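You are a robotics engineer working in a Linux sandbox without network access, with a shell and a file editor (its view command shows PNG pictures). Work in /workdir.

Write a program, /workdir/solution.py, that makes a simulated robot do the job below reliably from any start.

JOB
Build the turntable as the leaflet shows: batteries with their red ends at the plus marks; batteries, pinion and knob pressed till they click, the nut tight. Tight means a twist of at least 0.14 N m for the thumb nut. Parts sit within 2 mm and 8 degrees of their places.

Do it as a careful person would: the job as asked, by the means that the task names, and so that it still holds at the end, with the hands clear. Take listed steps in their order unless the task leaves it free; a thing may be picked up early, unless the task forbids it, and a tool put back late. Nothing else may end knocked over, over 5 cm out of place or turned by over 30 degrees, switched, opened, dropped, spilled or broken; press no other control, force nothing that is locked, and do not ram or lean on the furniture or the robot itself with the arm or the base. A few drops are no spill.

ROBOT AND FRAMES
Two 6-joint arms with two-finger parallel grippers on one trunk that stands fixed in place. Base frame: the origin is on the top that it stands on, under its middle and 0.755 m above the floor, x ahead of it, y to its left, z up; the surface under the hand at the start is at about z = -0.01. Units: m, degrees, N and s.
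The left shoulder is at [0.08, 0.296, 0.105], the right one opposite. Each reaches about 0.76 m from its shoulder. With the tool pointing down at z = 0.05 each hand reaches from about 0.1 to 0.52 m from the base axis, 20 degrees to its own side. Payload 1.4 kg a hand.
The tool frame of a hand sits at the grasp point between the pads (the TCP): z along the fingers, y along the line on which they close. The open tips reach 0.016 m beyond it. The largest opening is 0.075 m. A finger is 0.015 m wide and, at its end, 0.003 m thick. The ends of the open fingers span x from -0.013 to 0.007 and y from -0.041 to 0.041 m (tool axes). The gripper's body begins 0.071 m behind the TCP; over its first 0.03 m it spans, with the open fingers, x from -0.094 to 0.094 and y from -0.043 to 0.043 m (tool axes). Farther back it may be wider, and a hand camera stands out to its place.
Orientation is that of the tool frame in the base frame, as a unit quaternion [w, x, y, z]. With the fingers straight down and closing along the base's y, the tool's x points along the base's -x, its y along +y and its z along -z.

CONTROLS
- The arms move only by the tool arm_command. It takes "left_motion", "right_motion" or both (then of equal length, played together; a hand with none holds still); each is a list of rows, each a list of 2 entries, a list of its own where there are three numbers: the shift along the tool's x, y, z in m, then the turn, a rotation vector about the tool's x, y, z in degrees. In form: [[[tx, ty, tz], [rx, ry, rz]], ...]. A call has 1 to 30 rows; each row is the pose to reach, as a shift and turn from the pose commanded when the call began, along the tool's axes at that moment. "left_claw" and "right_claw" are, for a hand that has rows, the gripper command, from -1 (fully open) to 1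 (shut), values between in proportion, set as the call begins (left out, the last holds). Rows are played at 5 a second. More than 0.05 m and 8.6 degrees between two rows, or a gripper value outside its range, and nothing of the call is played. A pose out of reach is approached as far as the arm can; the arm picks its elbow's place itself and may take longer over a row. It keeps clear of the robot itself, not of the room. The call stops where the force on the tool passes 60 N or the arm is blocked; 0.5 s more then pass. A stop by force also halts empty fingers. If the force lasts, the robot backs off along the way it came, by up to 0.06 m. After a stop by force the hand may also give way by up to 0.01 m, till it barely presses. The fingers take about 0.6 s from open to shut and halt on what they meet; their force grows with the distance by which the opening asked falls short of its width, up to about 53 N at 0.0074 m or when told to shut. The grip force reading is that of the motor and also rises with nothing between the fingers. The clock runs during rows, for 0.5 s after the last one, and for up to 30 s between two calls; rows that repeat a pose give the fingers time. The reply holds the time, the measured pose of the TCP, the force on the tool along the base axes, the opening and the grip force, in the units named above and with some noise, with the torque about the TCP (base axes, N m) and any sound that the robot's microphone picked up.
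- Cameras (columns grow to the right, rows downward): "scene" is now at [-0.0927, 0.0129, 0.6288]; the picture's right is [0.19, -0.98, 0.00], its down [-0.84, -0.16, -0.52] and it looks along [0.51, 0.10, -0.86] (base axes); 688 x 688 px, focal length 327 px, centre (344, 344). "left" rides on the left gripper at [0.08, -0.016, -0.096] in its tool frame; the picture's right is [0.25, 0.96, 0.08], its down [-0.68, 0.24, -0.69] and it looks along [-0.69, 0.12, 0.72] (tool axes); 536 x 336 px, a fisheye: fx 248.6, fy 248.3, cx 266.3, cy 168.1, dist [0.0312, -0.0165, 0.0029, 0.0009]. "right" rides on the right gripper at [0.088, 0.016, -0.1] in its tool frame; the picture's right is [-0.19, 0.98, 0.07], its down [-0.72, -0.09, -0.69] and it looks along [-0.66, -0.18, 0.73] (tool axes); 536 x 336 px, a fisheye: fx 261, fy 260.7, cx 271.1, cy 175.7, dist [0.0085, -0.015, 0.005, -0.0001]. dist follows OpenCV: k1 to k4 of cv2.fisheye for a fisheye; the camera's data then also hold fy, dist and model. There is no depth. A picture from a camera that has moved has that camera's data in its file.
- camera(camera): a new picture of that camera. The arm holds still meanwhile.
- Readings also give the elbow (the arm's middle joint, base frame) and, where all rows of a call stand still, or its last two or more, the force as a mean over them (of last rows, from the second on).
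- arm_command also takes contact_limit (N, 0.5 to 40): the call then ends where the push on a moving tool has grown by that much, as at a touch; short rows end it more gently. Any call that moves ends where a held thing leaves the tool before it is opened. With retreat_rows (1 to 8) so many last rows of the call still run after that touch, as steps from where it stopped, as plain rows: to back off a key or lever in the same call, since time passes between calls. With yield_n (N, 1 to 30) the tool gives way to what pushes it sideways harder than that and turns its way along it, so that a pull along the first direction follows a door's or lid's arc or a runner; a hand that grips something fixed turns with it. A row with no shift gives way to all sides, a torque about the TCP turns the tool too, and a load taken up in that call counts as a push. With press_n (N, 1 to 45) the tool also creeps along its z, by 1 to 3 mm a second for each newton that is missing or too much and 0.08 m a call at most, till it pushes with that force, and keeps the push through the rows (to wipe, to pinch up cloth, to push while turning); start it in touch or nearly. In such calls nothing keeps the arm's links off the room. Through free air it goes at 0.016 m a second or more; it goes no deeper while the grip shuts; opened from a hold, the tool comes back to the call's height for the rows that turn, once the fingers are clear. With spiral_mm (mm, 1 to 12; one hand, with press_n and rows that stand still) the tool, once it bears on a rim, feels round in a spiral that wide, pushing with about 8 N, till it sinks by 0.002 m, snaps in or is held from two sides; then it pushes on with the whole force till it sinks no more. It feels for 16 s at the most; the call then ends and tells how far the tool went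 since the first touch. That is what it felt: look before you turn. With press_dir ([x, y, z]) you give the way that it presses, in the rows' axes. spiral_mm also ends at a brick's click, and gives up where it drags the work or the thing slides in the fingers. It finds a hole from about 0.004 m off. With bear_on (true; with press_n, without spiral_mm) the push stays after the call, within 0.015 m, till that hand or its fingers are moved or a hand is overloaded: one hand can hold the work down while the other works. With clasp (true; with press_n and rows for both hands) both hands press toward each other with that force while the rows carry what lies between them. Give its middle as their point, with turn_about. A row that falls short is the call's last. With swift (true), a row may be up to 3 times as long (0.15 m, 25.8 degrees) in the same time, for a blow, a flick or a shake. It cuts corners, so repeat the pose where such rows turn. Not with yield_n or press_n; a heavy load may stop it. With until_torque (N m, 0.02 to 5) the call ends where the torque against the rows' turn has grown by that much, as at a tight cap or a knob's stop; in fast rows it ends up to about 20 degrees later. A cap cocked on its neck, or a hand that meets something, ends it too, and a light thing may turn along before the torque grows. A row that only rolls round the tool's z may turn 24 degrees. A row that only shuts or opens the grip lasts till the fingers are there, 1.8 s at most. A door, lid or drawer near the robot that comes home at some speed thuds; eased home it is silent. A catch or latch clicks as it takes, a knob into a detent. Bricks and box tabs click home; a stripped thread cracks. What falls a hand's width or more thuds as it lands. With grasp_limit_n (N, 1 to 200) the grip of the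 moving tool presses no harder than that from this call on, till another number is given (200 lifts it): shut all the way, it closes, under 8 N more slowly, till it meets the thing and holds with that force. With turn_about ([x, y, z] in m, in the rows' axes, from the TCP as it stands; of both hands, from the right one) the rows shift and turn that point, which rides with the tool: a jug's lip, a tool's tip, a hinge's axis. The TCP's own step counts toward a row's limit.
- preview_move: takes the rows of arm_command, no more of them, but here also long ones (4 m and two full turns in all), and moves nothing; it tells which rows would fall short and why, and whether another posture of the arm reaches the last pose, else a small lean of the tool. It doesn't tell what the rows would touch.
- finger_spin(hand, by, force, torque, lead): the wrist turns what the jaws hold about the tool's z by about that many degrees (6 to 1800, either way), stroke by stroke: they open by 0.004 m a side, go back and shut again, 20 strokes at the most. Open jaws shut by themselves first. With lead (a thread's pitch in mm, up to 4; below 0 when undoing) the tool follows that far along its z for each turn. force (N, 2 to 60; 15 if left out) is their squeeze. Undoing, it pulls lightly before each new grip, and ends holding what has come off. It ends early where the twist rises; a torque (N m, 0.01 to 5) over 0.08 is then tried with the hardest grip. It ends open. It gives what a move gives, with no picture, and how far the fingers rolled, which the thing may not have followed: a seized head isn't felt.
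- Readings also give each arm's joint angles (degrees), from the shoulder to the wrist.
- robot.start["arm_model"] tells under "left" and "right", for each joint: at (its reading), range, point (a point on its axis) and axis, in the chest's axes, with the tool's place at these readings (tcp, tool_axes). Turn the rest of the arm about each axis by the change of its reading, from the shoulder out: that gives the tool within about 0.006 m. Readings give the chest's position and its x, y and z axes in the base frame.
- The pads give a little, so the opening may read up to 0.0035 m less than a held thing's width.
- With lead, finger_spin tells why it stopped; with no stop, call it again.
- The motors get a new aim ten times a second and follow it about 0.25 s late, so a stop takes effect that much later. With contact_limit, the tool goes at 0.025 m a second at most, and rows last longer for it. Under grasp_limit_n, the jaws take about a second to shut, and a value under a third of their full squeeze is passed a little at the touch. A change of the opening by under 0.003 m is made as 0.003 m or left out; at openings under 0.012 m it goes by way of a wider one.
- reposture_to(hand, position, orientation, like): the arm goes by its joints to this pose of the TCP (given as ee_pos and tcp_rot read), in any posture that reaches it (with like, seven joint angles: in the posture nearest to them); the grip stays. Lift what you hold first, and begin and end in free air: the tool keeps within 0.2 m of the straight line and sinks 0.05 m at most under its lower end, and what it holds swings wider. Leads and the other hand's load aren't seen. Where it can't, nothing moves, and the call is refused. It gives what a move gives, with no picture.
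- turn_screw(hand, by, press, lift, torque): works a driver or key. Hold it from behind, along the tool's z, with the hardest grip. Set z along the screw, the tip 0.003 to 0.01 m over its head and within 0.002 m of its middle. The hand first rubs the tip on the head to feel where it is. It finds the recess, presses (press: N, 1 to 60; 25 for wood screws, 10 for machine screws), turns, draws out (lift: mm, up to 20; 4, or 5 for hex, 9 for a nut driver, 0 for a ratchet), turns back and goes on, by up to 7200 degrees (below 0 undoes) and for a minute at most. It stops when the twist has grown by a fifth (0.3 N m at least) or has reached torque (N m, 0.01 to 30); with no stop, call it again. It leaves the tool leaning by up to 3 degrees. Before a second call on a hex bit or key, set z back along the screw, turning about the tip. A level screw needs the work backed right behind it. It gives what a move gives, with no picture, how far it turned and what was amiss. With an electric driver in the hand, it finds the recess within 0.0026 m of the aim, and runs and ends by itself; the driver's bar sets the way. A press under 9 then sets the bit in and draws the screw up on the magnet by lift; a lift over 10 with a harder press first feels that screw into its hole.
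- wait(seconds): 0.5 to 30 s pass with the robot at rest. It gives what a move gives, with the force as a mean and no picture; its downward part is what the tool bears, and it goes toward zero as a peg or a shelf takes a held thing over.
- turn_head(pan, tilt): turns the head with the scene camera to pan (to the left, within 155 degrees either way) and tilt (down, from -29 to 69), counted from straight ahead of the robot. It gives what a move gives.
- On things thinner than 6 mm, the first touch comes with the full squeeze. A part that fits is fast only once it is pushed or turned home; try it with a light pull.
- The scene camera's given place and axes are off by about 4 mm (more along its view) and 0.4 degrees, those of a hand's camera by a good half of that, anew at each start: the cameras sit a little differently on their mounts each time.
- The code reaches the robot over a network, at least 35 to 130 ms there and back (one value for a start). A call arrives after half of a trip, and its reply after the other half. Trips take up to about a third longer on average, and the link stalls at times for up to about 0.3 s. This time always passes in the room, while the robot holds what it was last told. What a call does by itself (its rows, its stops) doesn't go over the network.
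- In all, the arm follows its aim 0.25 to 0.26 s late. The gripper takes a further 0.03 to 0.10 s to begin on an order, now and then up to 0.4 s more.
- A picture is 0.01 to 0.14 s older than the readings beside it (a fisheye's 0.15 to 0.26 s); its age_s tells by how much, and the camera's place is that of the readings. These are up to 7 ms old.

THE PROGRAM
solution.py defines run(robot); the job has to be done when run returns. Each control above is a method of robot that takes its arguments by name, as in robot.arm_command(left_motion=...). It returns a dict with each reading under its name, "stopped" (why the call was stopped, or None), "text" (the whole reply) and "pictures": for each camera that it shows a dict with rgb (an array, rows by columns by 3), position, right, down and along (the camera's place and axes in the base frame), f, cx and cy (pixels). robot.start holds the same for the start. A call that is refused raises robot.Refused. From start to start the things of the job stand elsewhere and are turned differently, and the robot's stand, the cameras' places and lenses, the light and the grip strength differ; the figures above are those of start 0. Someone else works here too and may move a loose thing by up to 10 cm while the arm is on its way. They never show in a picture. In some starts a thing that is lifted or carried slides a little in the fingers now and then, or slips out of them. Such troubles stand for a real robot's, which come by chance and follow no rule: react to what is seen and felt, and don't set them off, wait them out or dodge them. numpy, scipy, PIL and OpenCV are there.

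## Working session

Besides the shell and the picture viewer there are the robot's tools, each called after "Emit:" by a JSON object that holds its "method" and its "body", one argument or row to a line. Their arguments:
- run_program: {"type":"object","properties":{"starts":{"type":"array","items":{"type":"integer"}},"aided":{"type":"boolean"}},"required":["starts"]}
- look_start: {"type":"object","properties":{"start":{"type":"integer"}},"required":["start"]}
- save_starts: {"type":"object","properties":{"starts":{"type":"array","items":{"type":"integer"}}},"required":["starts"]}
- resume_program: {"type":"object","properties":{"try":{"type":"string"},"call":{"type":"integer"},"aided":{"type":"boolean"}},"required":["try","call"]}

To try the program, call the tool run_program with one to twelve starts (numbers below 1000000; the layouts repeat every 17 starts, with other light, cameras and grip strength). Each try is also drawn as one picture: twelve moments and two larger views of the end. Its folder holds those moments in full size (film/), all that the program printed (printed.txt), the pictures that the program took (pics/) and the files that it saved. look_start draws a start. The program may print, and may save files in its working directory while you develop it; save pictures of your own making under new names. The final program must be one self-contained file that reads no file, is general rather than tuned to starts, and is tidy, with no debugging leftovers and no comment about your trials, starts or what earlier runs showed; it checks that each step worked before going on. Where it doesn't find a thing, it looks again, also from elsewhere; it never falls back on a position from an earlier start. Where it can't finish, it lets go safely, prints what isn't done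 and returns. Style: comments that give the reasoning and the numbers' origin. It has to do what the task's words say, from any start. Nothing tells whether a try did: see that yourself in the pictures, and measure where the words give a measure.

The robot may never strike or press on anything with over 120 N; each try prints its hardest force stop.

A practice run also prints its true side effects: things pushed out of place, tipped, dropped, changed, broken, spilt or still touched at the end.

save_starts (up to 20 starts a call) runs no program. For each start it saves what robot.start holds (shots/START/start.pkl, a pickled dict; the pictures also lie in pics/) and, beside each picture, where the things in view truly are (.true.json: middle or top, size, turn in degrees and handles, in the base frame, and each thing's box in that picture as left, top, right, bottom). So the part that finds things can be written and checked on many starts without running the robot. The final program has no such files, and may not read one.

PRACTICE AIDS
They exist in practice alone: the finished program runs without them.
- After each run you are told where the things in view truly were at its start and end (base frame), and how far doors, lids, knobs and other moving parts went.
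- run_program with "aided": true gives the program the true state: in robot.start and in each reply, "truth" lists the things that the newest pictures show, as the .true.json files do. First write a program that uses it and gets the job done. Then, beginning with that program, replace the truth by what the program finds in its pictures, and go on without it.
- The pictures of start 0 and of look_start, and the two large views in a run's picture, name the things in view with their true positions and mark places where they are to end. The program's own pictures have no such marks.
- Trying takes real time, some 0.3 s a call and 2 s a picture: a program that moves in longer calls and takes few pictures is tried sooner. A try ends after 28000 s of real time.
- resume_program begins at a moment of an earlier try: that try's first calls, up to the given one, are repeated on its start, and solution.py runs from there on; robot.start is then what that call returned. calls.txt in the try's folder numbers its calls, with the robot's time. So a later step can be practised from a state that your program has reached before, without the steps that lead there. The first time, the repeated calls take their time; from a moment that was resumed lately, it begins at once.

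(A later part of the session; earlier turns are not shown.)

View /tmp/a.png

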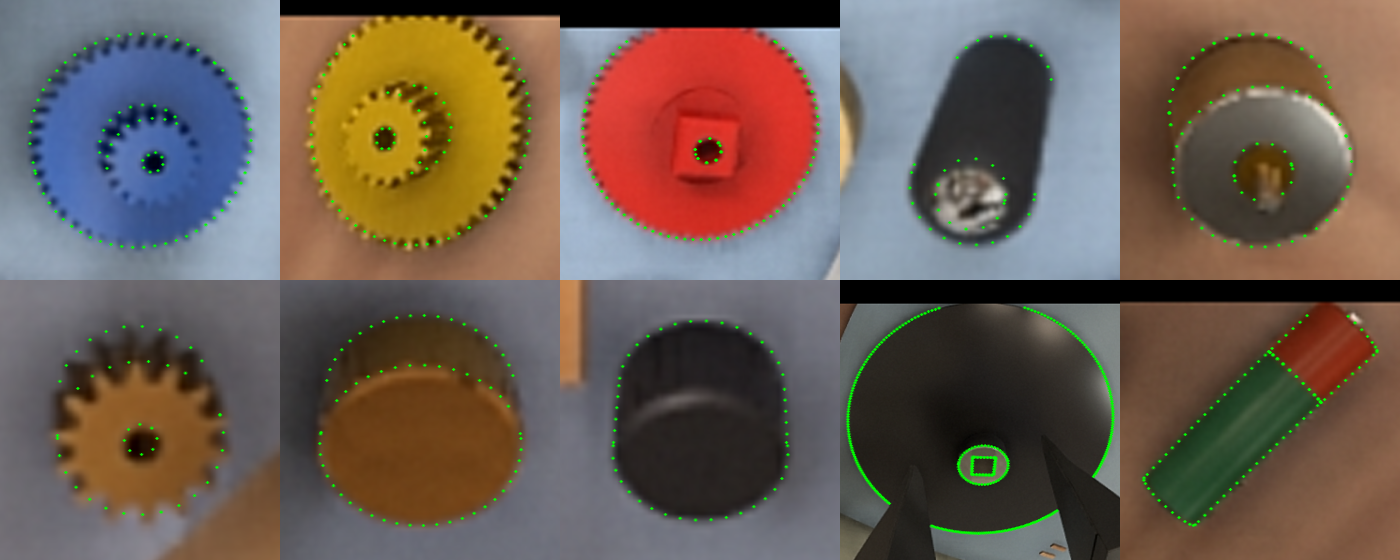

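```bash
cd /workdir && ls && wc src/*.py dev/*.py && cat src/00_head.py src/10_geom.py src/20_solids.py
```

```text
dev
pics
runs
shots
solution.py
src
start0
   13    29   232 src/00_head.py
   74   230  1946 src/10_geom.py
  108   647  5342 src/20_solids.py
  158  1034  8861 src/30_picture.py
   81   561  4188 src/40_linkage.py
   29    60  1740 dev/ba.py
   31    86  1904 dev/cam0.py
   53   143  3023 dev/core0.py
   40   126  2592 dev/fitf.py
   37    98  2905 dev/fith.py
   30    89  2085 dev/fith2.py
   47   211  4088 dev/fitp.py
   32    78  1811 dev/geo.py
   19    44   939 dev/k0.py
   29   114  1839 dev/kin.py
    8    30   534 dev/lay.py
   27    87  1693 dev/lib.py
   11    45   640 dev/mont.py
   21    76  1294 dev/sfm.py
   14    42   689 dev/slices.py
   15    51   792 dev/v1.py
   33    83  2052 dev/v2.py
  910  3964 51189 total
"""Builds the display turntable."""
import itertools

import cv2
import numpy as np
from scipy.spatial import ConvexHull
from scipy.spatial.transform import Rotation

cv2.setNumThreads(1)

MM = 0.001
UP = np.array([0.0, 0.0, 1.0])


# ----------------------------------------------------------------------------
# Poses are 4 x 4 matrices; lengths are in m and angles in degrees.
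# ----------------------------------------------------------------------------

def shift(x=0.0, y=0.0, z=0.0):
    pose = np.eye(4)
    pose[:3, 3] = x, y, z
    return pose


def turn(x=0.0, y=0.0, z=0.0):
    """The turn by the rotation vector (x, y, z)."""
    pose = np.eye(4)
    pose[:3, :3] = cv2.Rodrigues(np.radians([x, y, z], dtype=float))[0]
    return pose


def inverse(pose):
    out = np.eye(4)
    out[:3, :3] = pose[:3, :3].T
    out[:3, 3] = -pose[:3, 3] @ pose[:3, :3]
    return out


def apply(pose, points):
    return np.asarray(points) @ pose[:3, :3].T + pose[:3, 3]


def placed(pose, position):
    """The same orientation at another position."""
    out = pose.copy()
    out[:3, 3] = position
    return out


def nudged(pose, step):
    """The pose shifted by step[:3] (mm) and turned by step[3:], in its own axes."""
    return pose @ placed(turn(*step[3:]), np.asarray(step[:3]) * MM)


def difference(pose, other):
    """The step for nudged() that leads from pose to other."""
    step = inverse(pose) @ other
    return np.r_[step[:3, 3] / MM, Rotation.from_matrix(step[:3, :3]).as_rotvec(degrees=True)]


def length(vectors):
    return np.linalg.norm(vectors, axis=-1)


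def unit(vectors):
    return vectors / np.maximum(length(vectors), 1e-12)[..., None]


def heading(vector):
    return np.degrees(np.arctan2(vector[1], vector[0]))


def angle_between(a, b):
    return np.degrees(np.arctan2(length(np.cross(a, b)), np.dot(a, b)))


def wrapped(angle, period=360.0):
    return (angle + period / 2) % period - period / 2


def swing(a, b):
    """The shortest turn that takes direction a to direction b."""
    axis = np.cross(a, b)
    if length(axis) < 1e-9:
        axis = np.cross(a, [0.6, 0.8, 0.0])
    return turn(*unit(axis) * angle_between(a, b))


# ----------------------------------------------------------------------------
# Solid models: tubes and convex blocks that can be ray-cast and outlined.
# ----------------------------------------------------------------------------

class Tube:
    """An upright cylinder, hollow if it has a bore. Sizes are given in mm."""

    def __init__(self, radius, bottom, top, colour, at=(0, 0), bore=0, lid=None, outlined=True):
        self.radius, self.bore = radius * MM, bore * MM
        self.bottom, self.top = bottom * MM, top * MM
        self.centre = np.array([at[0], at[1], 0]) * MM
        self.outlined = outlined
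        # The light comes from above: walls are dimmer than tops, bores dimmer still.
        colour = np.array(colour, float)
        self.shades = np.array([0.8 * colour, colour if lid is None else lid, 0.55 * colour])

    def cast(self, eye, rays):
        """Distance to the first hit along each ray (inf for none) and the colour there."""
        eye = eye - self.centre
        a = np.maximum(rays[:, 0] ** 2 + rays[:, 1] ** 2, 1e-12)
        b = rays[:, :2] @ eye[:2]
        c = eye[:2] @ eye[:2]
        hits = np.full((3, len(rays)), np.inf)
        for face, radius, root in ((0, self.radius, -1), (2, self.bore, 1)):
            if radius:
                square = b * b - a * (c - radius ** 2)
                t = (root * np.sqrt(np.maximum(square, 0)) - b) / a
                z = eye[2] + t * rays[:, 2]
                good = (square > 0) & (t > 0) & (z > self.bottom) & (z < self.top)
                hits[face, good] = t[good]
        if not self.bottom < eye[2] < self.top:
            t = (np.clip(eye[2], self.bottom, self.top) - eye[2]) / (rays[:, 2] + 1e-12)
            square = c + t * (2 * b + t * a)
            good = (t > 0) & (square < self.radius ** 2) & (square >= self.bore ** 2)
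            hits[1, good] = t[good]
        return hits.min(0), self.shades[hits.argmin(0)]

    def outline(self, eye, spacing):
        """Points and tangents along the rims and the two silhouette lines."""
        points, tangents = [], []
        for radius in filter(None, (self.radius, self.bore)):
            around = np.linspace(0, 2 * np.pi, max(8, int(6.3 * radius / spacing)), endpoint=False)
            ring = np.c_[np.cos(around), np.sin(around), 0 * around]
            for z in (self.bottom, self.top):
                points.append(self.centre + radius * ring + z * UP)
                tangents.append(np.cross(UP, ring))
        toward = (eye - self.centre)[:2]
        if length(toward) > 1.05 * self.radius:
            heights = self.bottom + fractions(self.top - self.bottom, spacing) * (self.top - self.bottom)
            for side in (-1, 1):
                at = np.arctan2(toward[1], toward[0]) + side * np.arccos(self.radius / length(toward))
                foot = self.centre + self.radius * np.array([np.cos(at), np.sin(at), 0])
                points.append(foot + heights[:, None] * UP)
                tangents.append(np.tile(UP, (len(heights), 1)))
        return np.vstack(points), np.vstack(tangents)


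class Block:
    """The convex hull of some corners, given in mm."""

    def __init__(self, corners, colour, outlined=True):
        self.corners = np.array(corners, float) * MM
        self.outlined = outlined
        hull = ConvexHull(self.corners)
        self.planes = np.unique(hull.equations.round(7), axis=0)
        self.shades = np.outer(np.where(self.planes[:, 2] > 0.9, 1.0, 0.8), colour)
        # Creases of under 20 degrees make no edge in a picture.
        self.edges = {tuple(sorted(set(hull.simplices[i]) & set(hull.simplices[j])))
                      for i, others in enumerate(hull.neighbors) for j in others
                      if hull.equations[i, :3] @ hull.equations[j, :3] < 0.94}

    def cast(self, eye, rays):
        rate = rays @ self.planes[:, :3].T + 1e-12
        t = -(self.planes[:, :3] @ eye + self.planes[:, 3]) / rate
        entries = np.where(rate < 0, t, -np.inf)
        enter, leave = entries.max(1), np.where(rate > 0, t, np.inf).min(1)
        return np.where((enter < leave) & (enter > 0), enter, np.inf), self.shades[entries.argmax(1)]

    def outline(self, eye, spacing):
        points, tangents = [], []
        for i, j in sorted(self.edges):
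            along = self.corners[j] - self.corners[i]
            points.append(self.corners[i] + fractions(length(along), spacing)[:, None] * along)
            tangents.append(np.tile(unit(along), (len(points[-1]), 1)))
        return np.vstack(points), np.vstack(tangents)


def fractions(span, spacing):
    count = max(1, int(span / spacing))
    return (np.arange(count) + 0.5) / count


def box(xs, ys, zs, colour, outlined=True):
    return Block(list(itertools.product(xs, ys, zs)), colour, outlined)


def cast_rays(bodies, eye, rays):
    """Distance and colour (nan for none) of the first hit on a list of (solids, pose)."""
    depth, colours = np.full(len(rays), np.inf), np.full((len(rays), 3), np.nan)
    for solids, pose in bodies:
        local_eye, local_rays = apply(inverse(pose), eye), rays @ pose[:3, :3]
        for solid in solids:
            distance, colour = solid.cast(local_eye, local_rays)
            nearer = distance < depth
            depth[nearer], colours[nearer] = distance[nearer], colour[nearer]
    return depth, colours
```

```bash
cd /workdir && cat src/30_picture.py src/40_linkage.py
```

```text
# ----------------------------------------------------------------------------
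# Pictures, and fitting a solid model to the edges in them.
# ----------------------------------------------------------------------------

class Picture:
    """A hand camera's picture with its lens. All geometry is in the camera's frame."""

    def __init__(self, data, gains=(1.0, 1.0, 1.0)):
        self.rgb = (data["rgb"] * (np.asarray(gains) / 255)).astype(np.float32)
        self.smooth = cv2.GaussianBlur(self.rgb, (0, 0), 0.7)
        self.focal = np.array([data["f"], data["fy"]])
        self.centre = np.array([data["cx"], data["cy"]])
        self.dist = np.r_[np.asarray(data["dist"])[::-1], 1.0]
        self.size = np.array(self.rgb.shape[1::-1])

    def pixels(self, points):
        off_axis = np.maximum(np.hypot(points[..., 0], points[..., 1]), 1e-12)
        angle = np.arctan2(off_axis, points[..., 2])
        scale = angle * np.polyval(self.dist, angle * angle) / off_axis
        return points[..., :2] * scale[..., None] * self.focal + self.centre

    def rays(self, pixels):
        flat = (pixels - self.centre) / self.focal
        angle = radius = np.maximum(length(flat), 1e-12)
        for _ in range(5):
            angle = radius / np.polyval(self.dist, angle * angle)
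        return np.concatenate([flat * (np.sin(angle) / radius)[..., None], np.cos(angle)[..., None]], -1)

    def shows(self, pixels, margin=4):
        """Whether pixels lie in the frame and in the lens's image circle (radius 275 px)."""
        return (((pixels > margin) & (pixels < self.size - 1 - margin)).all(-1)
                & (length(pixels - self.centre) < 265 - margin))

    def sample(self, pixels, image=None):
        """The image at a two-dimensional array of pixels."""
        return cv2.remap(self.smooth if image is None else image, pixels.astype(np.float32), None,
                         cv2.INTER_CUBIC, borderMode=cv2.BORDER_REPLICATE)


class Outline:
    """The visible edges of a body in a picture, with the colours expected on either side."""

    def __init__(self, picture, solids, pose, others=(), step_px=3.0):
        self.picture = picture
        eye = inverse(pose)[:3, 3]
        spacing = step_px * length(eye) / picture.focal[0]
        parts = [(*solid.outline(eye, spacing), i) for i, solid in enumerate(solids) if solid.outlined]
        points, tangents = (np.vstack([part[k] for part in parts]) for k in (0, 1))
        owners = np.concatenate([np.full(len(part[0]), part[2]) for part in parts])
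        pixels = picture.pixels(apply(pose, points))
        along = picture.pixels(apply(pose, points + 0.1 * MM * tangents)) - pixels
        normals = unit(along)[:, ::-1] * [1, -1]
        keep = picture.shows(pixels)
        points, pixels, normals, owners = points[keep], pixels[keep], normals[keep], owners[keep]

        # Rays just beside the edge tell whether it is hidden. Rays 2.2 px off tell
        # whether another edge lies so near that the blur would merge the two.
        offsets = np.array([-2.2, -0.2, 0.2, 2.2])
        rays = picture.rays(pixels + offsets[:, None, None] * normals)
        depth, colours = cast_rays([(solids, pose), *others], np.zeros(3), rays.reshape(-1, 3))
        depth, colours = depth.reshape(4, -1), colours.reshape(4, -1, 3)
        behind = np.minimum(depth[1], depth[2]) - length(apply(pose, points))
        known = np.nan_to_num(colours, nan=5.0)
        changes = np.diff(known, axis=0)
        sizes = np.minimum(length(changes), 0.7)
        alike = (changes * changes[1]).sum(-1) > 0
        clutter = (sizes * np.where(alike, 2.0, 0.7))[[0, 2]].max(0)
        keep = (behind > -3 * MM) & (sizes[1] > 0.15) & (clutter < sizes[1])
        self.points, self.pixels, self.normals = points[keep], pixels[keep], normals[keep]
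        self.owners = owners[keep]
        self.before, self.after = colours[1, keep], colours[2, keep]

    def strengths(self, reach):
        """How strongly the colour changes as expected, every half pixel along each normal."""
        offsets = np.arange(-reach - 2, reach + 2.25, 0.5)
        strip = self.picture.sample(self.pixels[:, None] + offsets[:, None] * self.normals[:, None])
        # Where the model doesn't know the background, the picture supplies it.
        before = np.where(np.isnan(self.before[:, None]), strip[:, :-8], self.before[:, None])
        after = np.where(np.isnan(self.after[:, None]), strip[:, 8:], self.after[:, None])
        slope = strip[:, 5:-3] - strip[:, 3:-5]
        agreement = (unit(slope) * unit(after - before)).sum(-1)
        return offsets[4:-4], length(slope) * np.clip(0.5 + agreement, 0, 1)

    def matches(self, reach):
        """The three strongest edges across each point: their offsets in px and strengths."""
        offsets, strength = self.strengths(reach)
        left, middle, right = strength[:, :-2], strength[:, 1:-1], strength[:, 2:]
        peaks = np.where((middle > left) & (middle >= right), middle, 0)
        fine = offsets[1:-1] + 0.25 * (right - left) / np.maximum(2 * middle - left - right, 1e-6)
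        best = np.argsort(-peaks, axis=1)[:, :3]
        return np.take_along_axis(fine, best, 1), np.take_along_axis(peaks, best, 1)

    def best_slide(self, reach, blur):
        """The shift, within reach px, that lays the outline on the strongest edges."""
        padded = cv2.copyMakeBorder(cv2.GaussianBlur(self.picture.rgb, (0, 0), blur),
                                    *[reach] * 4, cv2.BORDER_REPLICATE)
        down, right = np.gradient(padded * blur, axis=(0, 1))
        score = np.zeros((2 * reach + 1, 2 * reach + 1))
        for (u, v), normal, change in zip(self.pixels.round().astype(int), self.normals,
                                          self.after - self.before):
            window = np.s_[v:v + 2 * reach + 1, u:u + 2 * reach + 1]
            slope = normal[0] * right[window] + normal[1] * down[window]
            score += np.tanh((length(slope) if np.isnan(change[0]) else slope @ change) / 0.08)
        return np.array(np.unravel_index(score.argmax(), score.shape))[::-1] - reach

    def moves(self, pose):
        """How far each point lies along its normal when the body has this pose (px)."""
        return ((self.picture.pixels(apply(pose, self.points)) - self.pixels) * self.normals).sum(1)

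    def jacobian(self, pose):
        here = self.moves(pose)
        return np.array([(self.moves(nudged(pose, 0.01 * axis)) - here) / 0.01 for axis in np.eye(6)]).T


class Fit:
    """A body's pose in the camera's frame, fitted to the edges of one picture.

    spread is how far the guess may be off (mm and degrees, as in nudged). support is
    the share of the outline that lies on an edge, and weight the inverse covariance
    of the pose by the picture alone.
    """

    def __init__(self, picture, solids, guess, spread, others=(), reaches=(8, 4, 2.5), start=None):
        self.pose = guess if start is None else start
        self.support, self.count, self.weight = 0.0, 0, np.zeros((6, 6))
        prior = np.diag(np.asarray(spread, float) ** -2)
        for reach in reaches:
            outline = Outline(picture, solids, self.pose, others)
            if len(outline.points) < 8:
                self.support = 0.0
                return
            found, strength = outline.matches(reach)
            # Slopes under 0.015 a pixel are grain; from 0.06 on an edge counts in full.
            trust = np.clip((strength - 0.015) / 0.045, 0, 1) * strength / (strength[:, :1] + 1e-6)
            jacobian = outline.jacobian(self.pose)
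            rows = np.arange(len(found))
            for scale in np.geomspace(reach / 2, max(0.5, reach / 6), 5):
                errors = found - outline.moves(self.pose)[:, None]
                likely = trust / (1 + (errors / scale) ** 2) ** 2
                error, weight = errors[rows, likely.argmax(1)], likely.max(1)
                # Neighbouring points err together, so each counts as if 2 * scale px off.
                weighted = jacobian.T * weight / (2 * scale) ** 2
                self.weight = weighted @ jacobian
                pull = weighted @ error + prior @ difference(self.pose, guess)
                self.pose = nudged(self.pose, np.linalg.solve(self.weight + prior, pull))
            on_edge = (abs(found - outline.moves(self.pose)[:, None]) < 1.0) & (trust > 0.15)
            self.count, self.support = len(found), on_edge.any(1).mean()


def slid(picture, solids, pose, others, reach, blur=1.5):
    """A coarse fit: the pose swung about the camera till the outline meets edges."""
    outline = Outline(picture, solids, pose, others, step_px=4.0)
    if len(outline.points) < 8:
        return pose
    middle = np.median(outline.pixels, axis=0)
    return swing(picture.rays(middle), picture.rays(middle + outline.best_slide(reach, blur))) @ pose


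# ----------------------------------------------------------------------------
# The arm's links, and the errors between its readings and where it truly is.
# ----------------------------------------------------------------------------

DOWN = turn(y=180)  # fingers straight down, closing along the base's y

# Link sizes as robot.start["arm_model"] gives them. The TCP lies 44 mm off the last axis.
UPPER_ARM = np.array([0, 0, 0.264])
FOREARM = np.array([0.245, 0, 0.060])
WRIST = np.array([0, 0, -0.074])
HAND = np.array([0.044, 0, 0.1662])
SHOULDER = np.array([0.02, 0, 0])


class Linkage:
    """Kinematics of one arm. Joint angles are counted alike for both arms: the first,
    fifth and sixth from straight ahead, the others as the robot reads them."""

    # What may be wrong: six joint zeros (degrees), the sag of four joints (degrees per
    # N m) and the hand's seat (mm, degrees). The robot's data sheet puts most of the
    # error into the orientation, hence the wrist; the usual sag was measured by camera.
    USUAL = np.r_[np.zeros(6), 0.05, 0.1, 0.6, 0.5, np.zeros(6)]
    SPREAD = np.r_[0.7, 0.8, 0.8, 2, 2, 3, 0.05, 0.1, 0.3, 0.3, 0.7, 0.7, 1.5, 0.25, 0.25, 0.25]

    def __init__(self, side):
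        self.base = np.array([0.06, 0.3 if side == "left" else -0.3, 0.105])
        self.errors = self.USUAL.copy()

    def frames(self, q):
        """Poses of the shoulder, the elbow, the wrist and the tool."""
        shoulder = shift(*self.base) @ turn(z=q[0]) @ shift(*SHOULDER)
        elbow = shoulder @ turn(y=q[1]) @ shift(*UPPER_ARM)
        wrist = elbow @ turn(y=q[2] - 90) @ shift(*FOREARM) @ turn(y=q[3] - 90)
        tool = wrist @ shift(*WRIST) @ turn(x=q[4]) @ turn(z=q[5]) @ DOWN @ shift(*HAND)
        return shoulder, elbow, wrist, tool

    def joints(self, tool):
        """The joint angles for a tool pose; out of reach, the elbow comes out straight."""
        centre = apply(tool, -HAND) - self.base
        swivel = heading(centre)
        back = turn(z=-swivel)
        m = (back @ tool @ DOWN)[:3, :3]
        pitch, roll, spin = np.degrees([np.arctan2(m[0, 2], m[2, 2]), -np.arcsin(np.clip(m[1, 2], -1, 1)),
                                        np.arctan2(m[1, 0], m[1, 1])])
        wrist = apply(back, centre) - apply(turn(y=pitch), WRIST) - SHOULDER
        a, b = length(UPPER_ARM), length(FOREARM)
        bend = np.arccos(np.clip((wrist @ wrist - a * a - b * b) / (2 * a * b), -1, 1))
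        lift = np.degrees(np.arctan2(wrist[0], wrist[2]) - np.arctan2(b * np.sin(bend), a + b * np.cos(bend)))
        elbow = np.degrees(bend + np.arctan2(FOREARM[2], FOREARM[0]))
        return np.array([swivel, lift, elbow, pitch - lift - elbow + 180, roll, spin])

    def slips(self, q, errors):
        """By how much the true joint angles exceed the readings q."""
        shoulder, elbow, wrist, tool = self.frames(q)
        flat = inverse(shoulder)
        elbow_x, wrist_x = (flat @ elbow)[0, 3], (flat @ wrist)[0, 3]
        hand = apply(flat @ tool, [-0.04, 0, -0.11])
        # Torques of rough weights: 12 N at the elbow, 10 N each at the wrist and the hand.
        torques = np.array([12 * elbow_x + 10 * (wrist_x + hand[0]), 10 * (wrist_x + hand[0] - 2 * elbow_x),
                            10 * (hand[0] - wrist_x), -10 * hand[1]])
        return errors[:6] + np.r_[0, errors[6:10] * torques, 0]

    def true_pose(self, reading, errors=None):
        errors = self.errors if errors is None else errors
        q = self.joints(reading)
        return nudged(self.frames(q + self.slips(q, errors))[3], errors[10:])

    def read_joints(self, true_pose):
        """The joint readings at which the tool truly has this pose."""
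        q = self.joints(true_pose @ inverse(nudged(np.eye(4), self.errors[10:])))
        return q - self.slips(q, self.errors)

    def reading(self, true_pose):
        return self.frames(self.read_joints(true_pose))[3]

    def slack(self, true_pose):
        """Degrees left to the nearest joint limit; the elbow is also kept from straightening."""
        q = self.read_joints(true_pose)
        return min(q[1] + 60, q[2] - 27, 165 - q[2], 87 - abs(q[3]), 86 - abs(q[4]), 116 - abs(q[5]))
```

```bash
cd /workdir && cat dev/lib.py dev/core0.py solution.py
```

```text
# dev access to the sources as one namespace
import glob,os,sys,pickle,time,json
os.environ.setdefault('OPENBLAS_NUM_THREADS','1')
for _f in sorted(glob.glob('/workdir/src/*.py')): exec(compile(open(_f).read(),_f,'exec'))
np.set_printoptions(precision=2,suppress=True,linewidth=200)
def campose(s): 
    T=np.eye(4);T[:3,:3]=Rotation.from_matrix(np.array([s['right'],s['down'],s['along']]).T).as_matrix();T[:3,3]=s['position'];return T
def readpose(d,side):
    T=np.eye(4);T[:3,:3]=Rotation.from_quat(d[side+'_tcp_rot'],scalar_first=True).as_matrix();T[:3,3]=d[side+'_ee_pos'];return T
def save(f,rgb):
    if rgb.dtype!=np.uint8: rgb=np.clip(rgb*255,0,255).astype(np.uint8)
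    cv2.imwrite(f,rgb[...,::-1] if rgb.ndim==3 else rgb)
def draw(pic,items,size=420,pad=14,box=None,text=None,both=False):
    """items: list of pixel arrays"""
    allp=np.vstack(items) if box is None else np.array(box,float)
    if not len(allp): allp=np.array([[0,0],[536,336]])
    c=(allp.min(0)+allp.max(0))/2;h=(allp.max(0)-allp.min(0)).max()/2+pad;k=size/(2*h)
    M=np.array([[k,0,size/2-k*c[0]],[0,k,size/2-k*c[1]]])
    im=np.clip(cv2.warpAffine(pic.rgb,M,(size,size),flags=cv2.INTER_CUBIC)*255,0,255).astype(np.uint8);raw=im.copy()
    for px,col in zip(items,[(0,255,0),(255,0,255),(0,255,255),(255,255,0)]*9):
        for p in px: cv2.circle(im,tuple(((p*k+M[:,2])*16).astype(int).tolist()),14,col,-1,cv2.LINE_AA,4)
    if text: cv2.putText(im,text,(3,14),0,.45,(255,255,0),1)
    return np.hstack([raw,im]) if both else im
def tile(ims,cols):
    ims=list(ims)
    while len(ims)%cols: ims.append(np.zeros_like(ims[0]))
    return np.vstack([np.hstack(ims[k:k+cols]) for k in range(0,len(ims),cols)])
import numpy as np, pickle, os, time, sys, cv2
from scipy.spatial.transform import Rotation as Rot
np.set_printoptions(precision=4,suppress=True,linewidth=200)
DOWN=np.diag([-1.,1,-1])
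def rz(d): return Rot.from_euler('z',d,degrees=True).as_matrix()
def ry(d): return Rot.from_euler('y',d,degrees=True).as_matrix()
def rx(d): return Rot.from_euler('x',d,degrees=True).as_matrix()
BASE={'left':np.array([.06,.3,.105]),'right':np.array([.06,-.3,.105])}
L1=.264;L2=np.hypot(.245,.06);A2=np.degrees(np.arctan2(.06,.245))
def ik(side,p,R):
    W=np.asarray(p)-R@[.044,0,.1662]-BASE[side]
    az=np.degrees(np.arctan2(W[1],W[0]))
    th,q5,q6=Rot.from_matrix(rz(-az)@R@DOWN).as_euler('YXZ',degrees=True)
    J=rz(-az)@W+ry(th)@[0,0,.074]-[.02,0,0]
    d=np.hypot(J[0],J[2])
    if d>L1+L2: return None
    bend=np.degrees(np.arccos((d*d-L1*L1-L2*L2)/(2*L1*L2)))
    q2=np.degrees(np.arctan2(J[0],J[2])-np.arctan2(L2*np.sin(np.radians(bend)),L1+L2*np.cos(np.radians(bend))))
    q3=bend+A2
    return np.array([az,q2,q3,th-q2-q3+180,q5,q6])
def fk(side,q):
    R=rz(q[0]);p=BASE[side]+R@[.02,0,0]
    R=R@ry(q[1]);p=p+R@[0,0,L1]
    R=R@ry(q[2]-90);p=p+R@[.245,0,.06]
    R=R@ry(q[3]-90);p=p+R@[0,0,-.074]
    R=R@rx(q[4])@rz(q[5])@DOWN
    return p+R@[.044,0,.1662],R
def ok(q): return q is not None and q[2]>28 and q[2]<165 and abs(q[3])<86 and abs(q[4])<85 and abs(q[5])<115 and -80<q[1]<110
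class Arm:
    def __init__(s,robot,side):
        s.r=robot;s.side=side;s.take(robot.start);s.shots=[]
    def take(s,d):
        s.d=d;s.p=np.array(d[s.side+'_ee_pos']);s.R=Rot.from_quat(d[s.side+'_tcp_rot'],scalar_first=True).as_matrix()
    def rows(s,poses,**kw):
        rows=[[(s.R.T@(p-s.p)).tolist(),Rot.from_matrix(s.R.T@R).as_rotvec(degrees=True).tolist()] for p,R in poses]
        if 'claw' in kw: kw[s.side+'_claw']=kw.pop('claw')
        d=s.r.arm_command(**{s.side+'_motion':rows},**kw);s.take(d);return d
    def go(s,p,R,quiet=False,**kw):
        p=np.array(p,float)
        while True:
            q0=ik(s.side,s.p,s.R);q1=ik(s.side,p,R)
            e0=np.array([q0[0],q0[1:4].sum()-180,q0[4],q0[5]]);e1=np.array([q1[0],q1[1:4].sum()-180,q1[4],q1[5]])
            de=e1-e0
            n=int(max(1,np.ceil(np.linalg.norm(p-s.p)/0.03),np.ceil((abs(de[0]+de[3])+abs(de[1])+abs(de[2])+.5*abs(de[0]))/7.5)))
            poses=[]
            for i in range(min(n,20)):
                e=e0+de*(i+1)/n;poses.append((s.p+(p-s.p)*(i+1)/n,rz(e[0])@ry(e[1])@rx(e[2])@rz(e[3])@DOWN))
            d=s.rows(poses+poses[-1:],**kw)
            if n<=20 or d['stopped']: break
        if not quiet: print('go',s.side,p,(s.p-p)*1000,Rot.from_matrix(s.R@R.T).as_rotvec(degrees=True).round(1),d['stopped'],d['t'],d[s.side+'_wrist_force'],d[s.side+'_joint angles'])
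        return d
    def shot(s,cam=None):
        d=s.r.camera(camera=cam or s.side);p=dict(d['pictures'][cam or s.side]);p['read']={k:v for k,v in s.d.items() if k not in('pictures','truth')};p['truth']=d.get('truth');p['cam']=cam or s.side;s.shots.append(p);return p
import sys;sys.path.insert(0,'/workdir/dev')
from core0 import *
def run(robot):
    sys.stdout=open('log.txt','w',buffering=1)
    T=robot.start['truth']
    L=Arm(robot,'left');Rr=Arm(robot,'right');Rr.shots=L.shots
    def tag(s,t): s['tag']=t
    L.go([.27,.05,.14],DOWN)
    for A in (L,Rr):
        for c in (-1,-.5,0,.5,.8,1,-1):
            A.rows([(A.p,A.R)]*2,claw=c);tag(A.shot(),'finger');print(c,A.d[A.side+'_gripper_width'],A.d[A.side+'_gripper_force'],A.p,A.d['t'])
    # small steps
    for ax in range(3):
        p0=L.p.copy();cum=0
        for st in [1]*5+[-1]*8+[3,0,5,0,-5,-5,5]:
            d=np.zeros(3);d[ax]=st*.001;cum+=st
            L.rows([(L.p+d,L.R)]);print('step',ax,cum,((L.p-p0)*1000).round(1),L.d['left_wrist_force'],L.d['left_joint angles'],L.d['t'])
    print(robot.preview_move(left_motion=[[[0,0,0],[0,0,0]]])['text'])
    print(robot.preview_move(left_motion=[[[0.1,0.1,0],[0,0,0]],[[0.15,0.25,0.1],[0,0,0]],[[0,0,-0.2],[0,0,0]]]))
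    L.go([.27,.05,.11],DOWN)
    Rr.go([.29,-.12,.17],rx(40)@rz(90)@DOWN)
    for yaw in (-135,-112,-90,-67,-45,-22,0,22,45,65):
        L.go([.3,.05,.11]+rz(yaw)@[-.044,0,0],rz(yaw)@DOWN);tag(L.shot('right'),'hull')
    Rr.go([.3,-.25,.12],DOWN)
    seen=set()
    for t in T:
        n=t['name']
        if n in seen or 'size' not in t or t['size'][0]>.2 and n!='platter': continue
        seen.add(n);c=np.array(t['centre']);A=L if c[1]>0 else Rr
        if A is Rr and L.p[1]<.2: L.go([.25,.3,.14],DOWN)
        az=np.degrees(np.arctan2(*(c-BASE[A.side])[1::-1]))
        for rel in (-90,-50,0,50,90):
            R=rz(az+rel)@DOWN
            for h in ((.075,) if A is L else (.07,.045)):
                p=np.r_[c[:2],h]+R@[(h-c[2])*.5,0,0]
                w=p+R@[-.094,0,-.08];cam=p+R@[.085,0,-.1]
                if not ok(ik(A.side,p,R)) or np.hypot(*(cam-BASE[A.side])[:2])<.13 or ik(A.side,p,R)[1]<-20: continue
                if any((x[1]>.22 and x[0]>.35) or x[0]>.5 or x[1]<-.45 for x in (w,cam,p)): continue
                if np.linalg.norm(p-A.p)>.05: A.go(np.r_[A.p[:2],.12],A.R);A.go(np.r_[p[:2],.12],R)
                A.go(p,R);tag(A.shot(),n)
    pickle.dump(L.shots,open('shots.pkl','wb'))
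```

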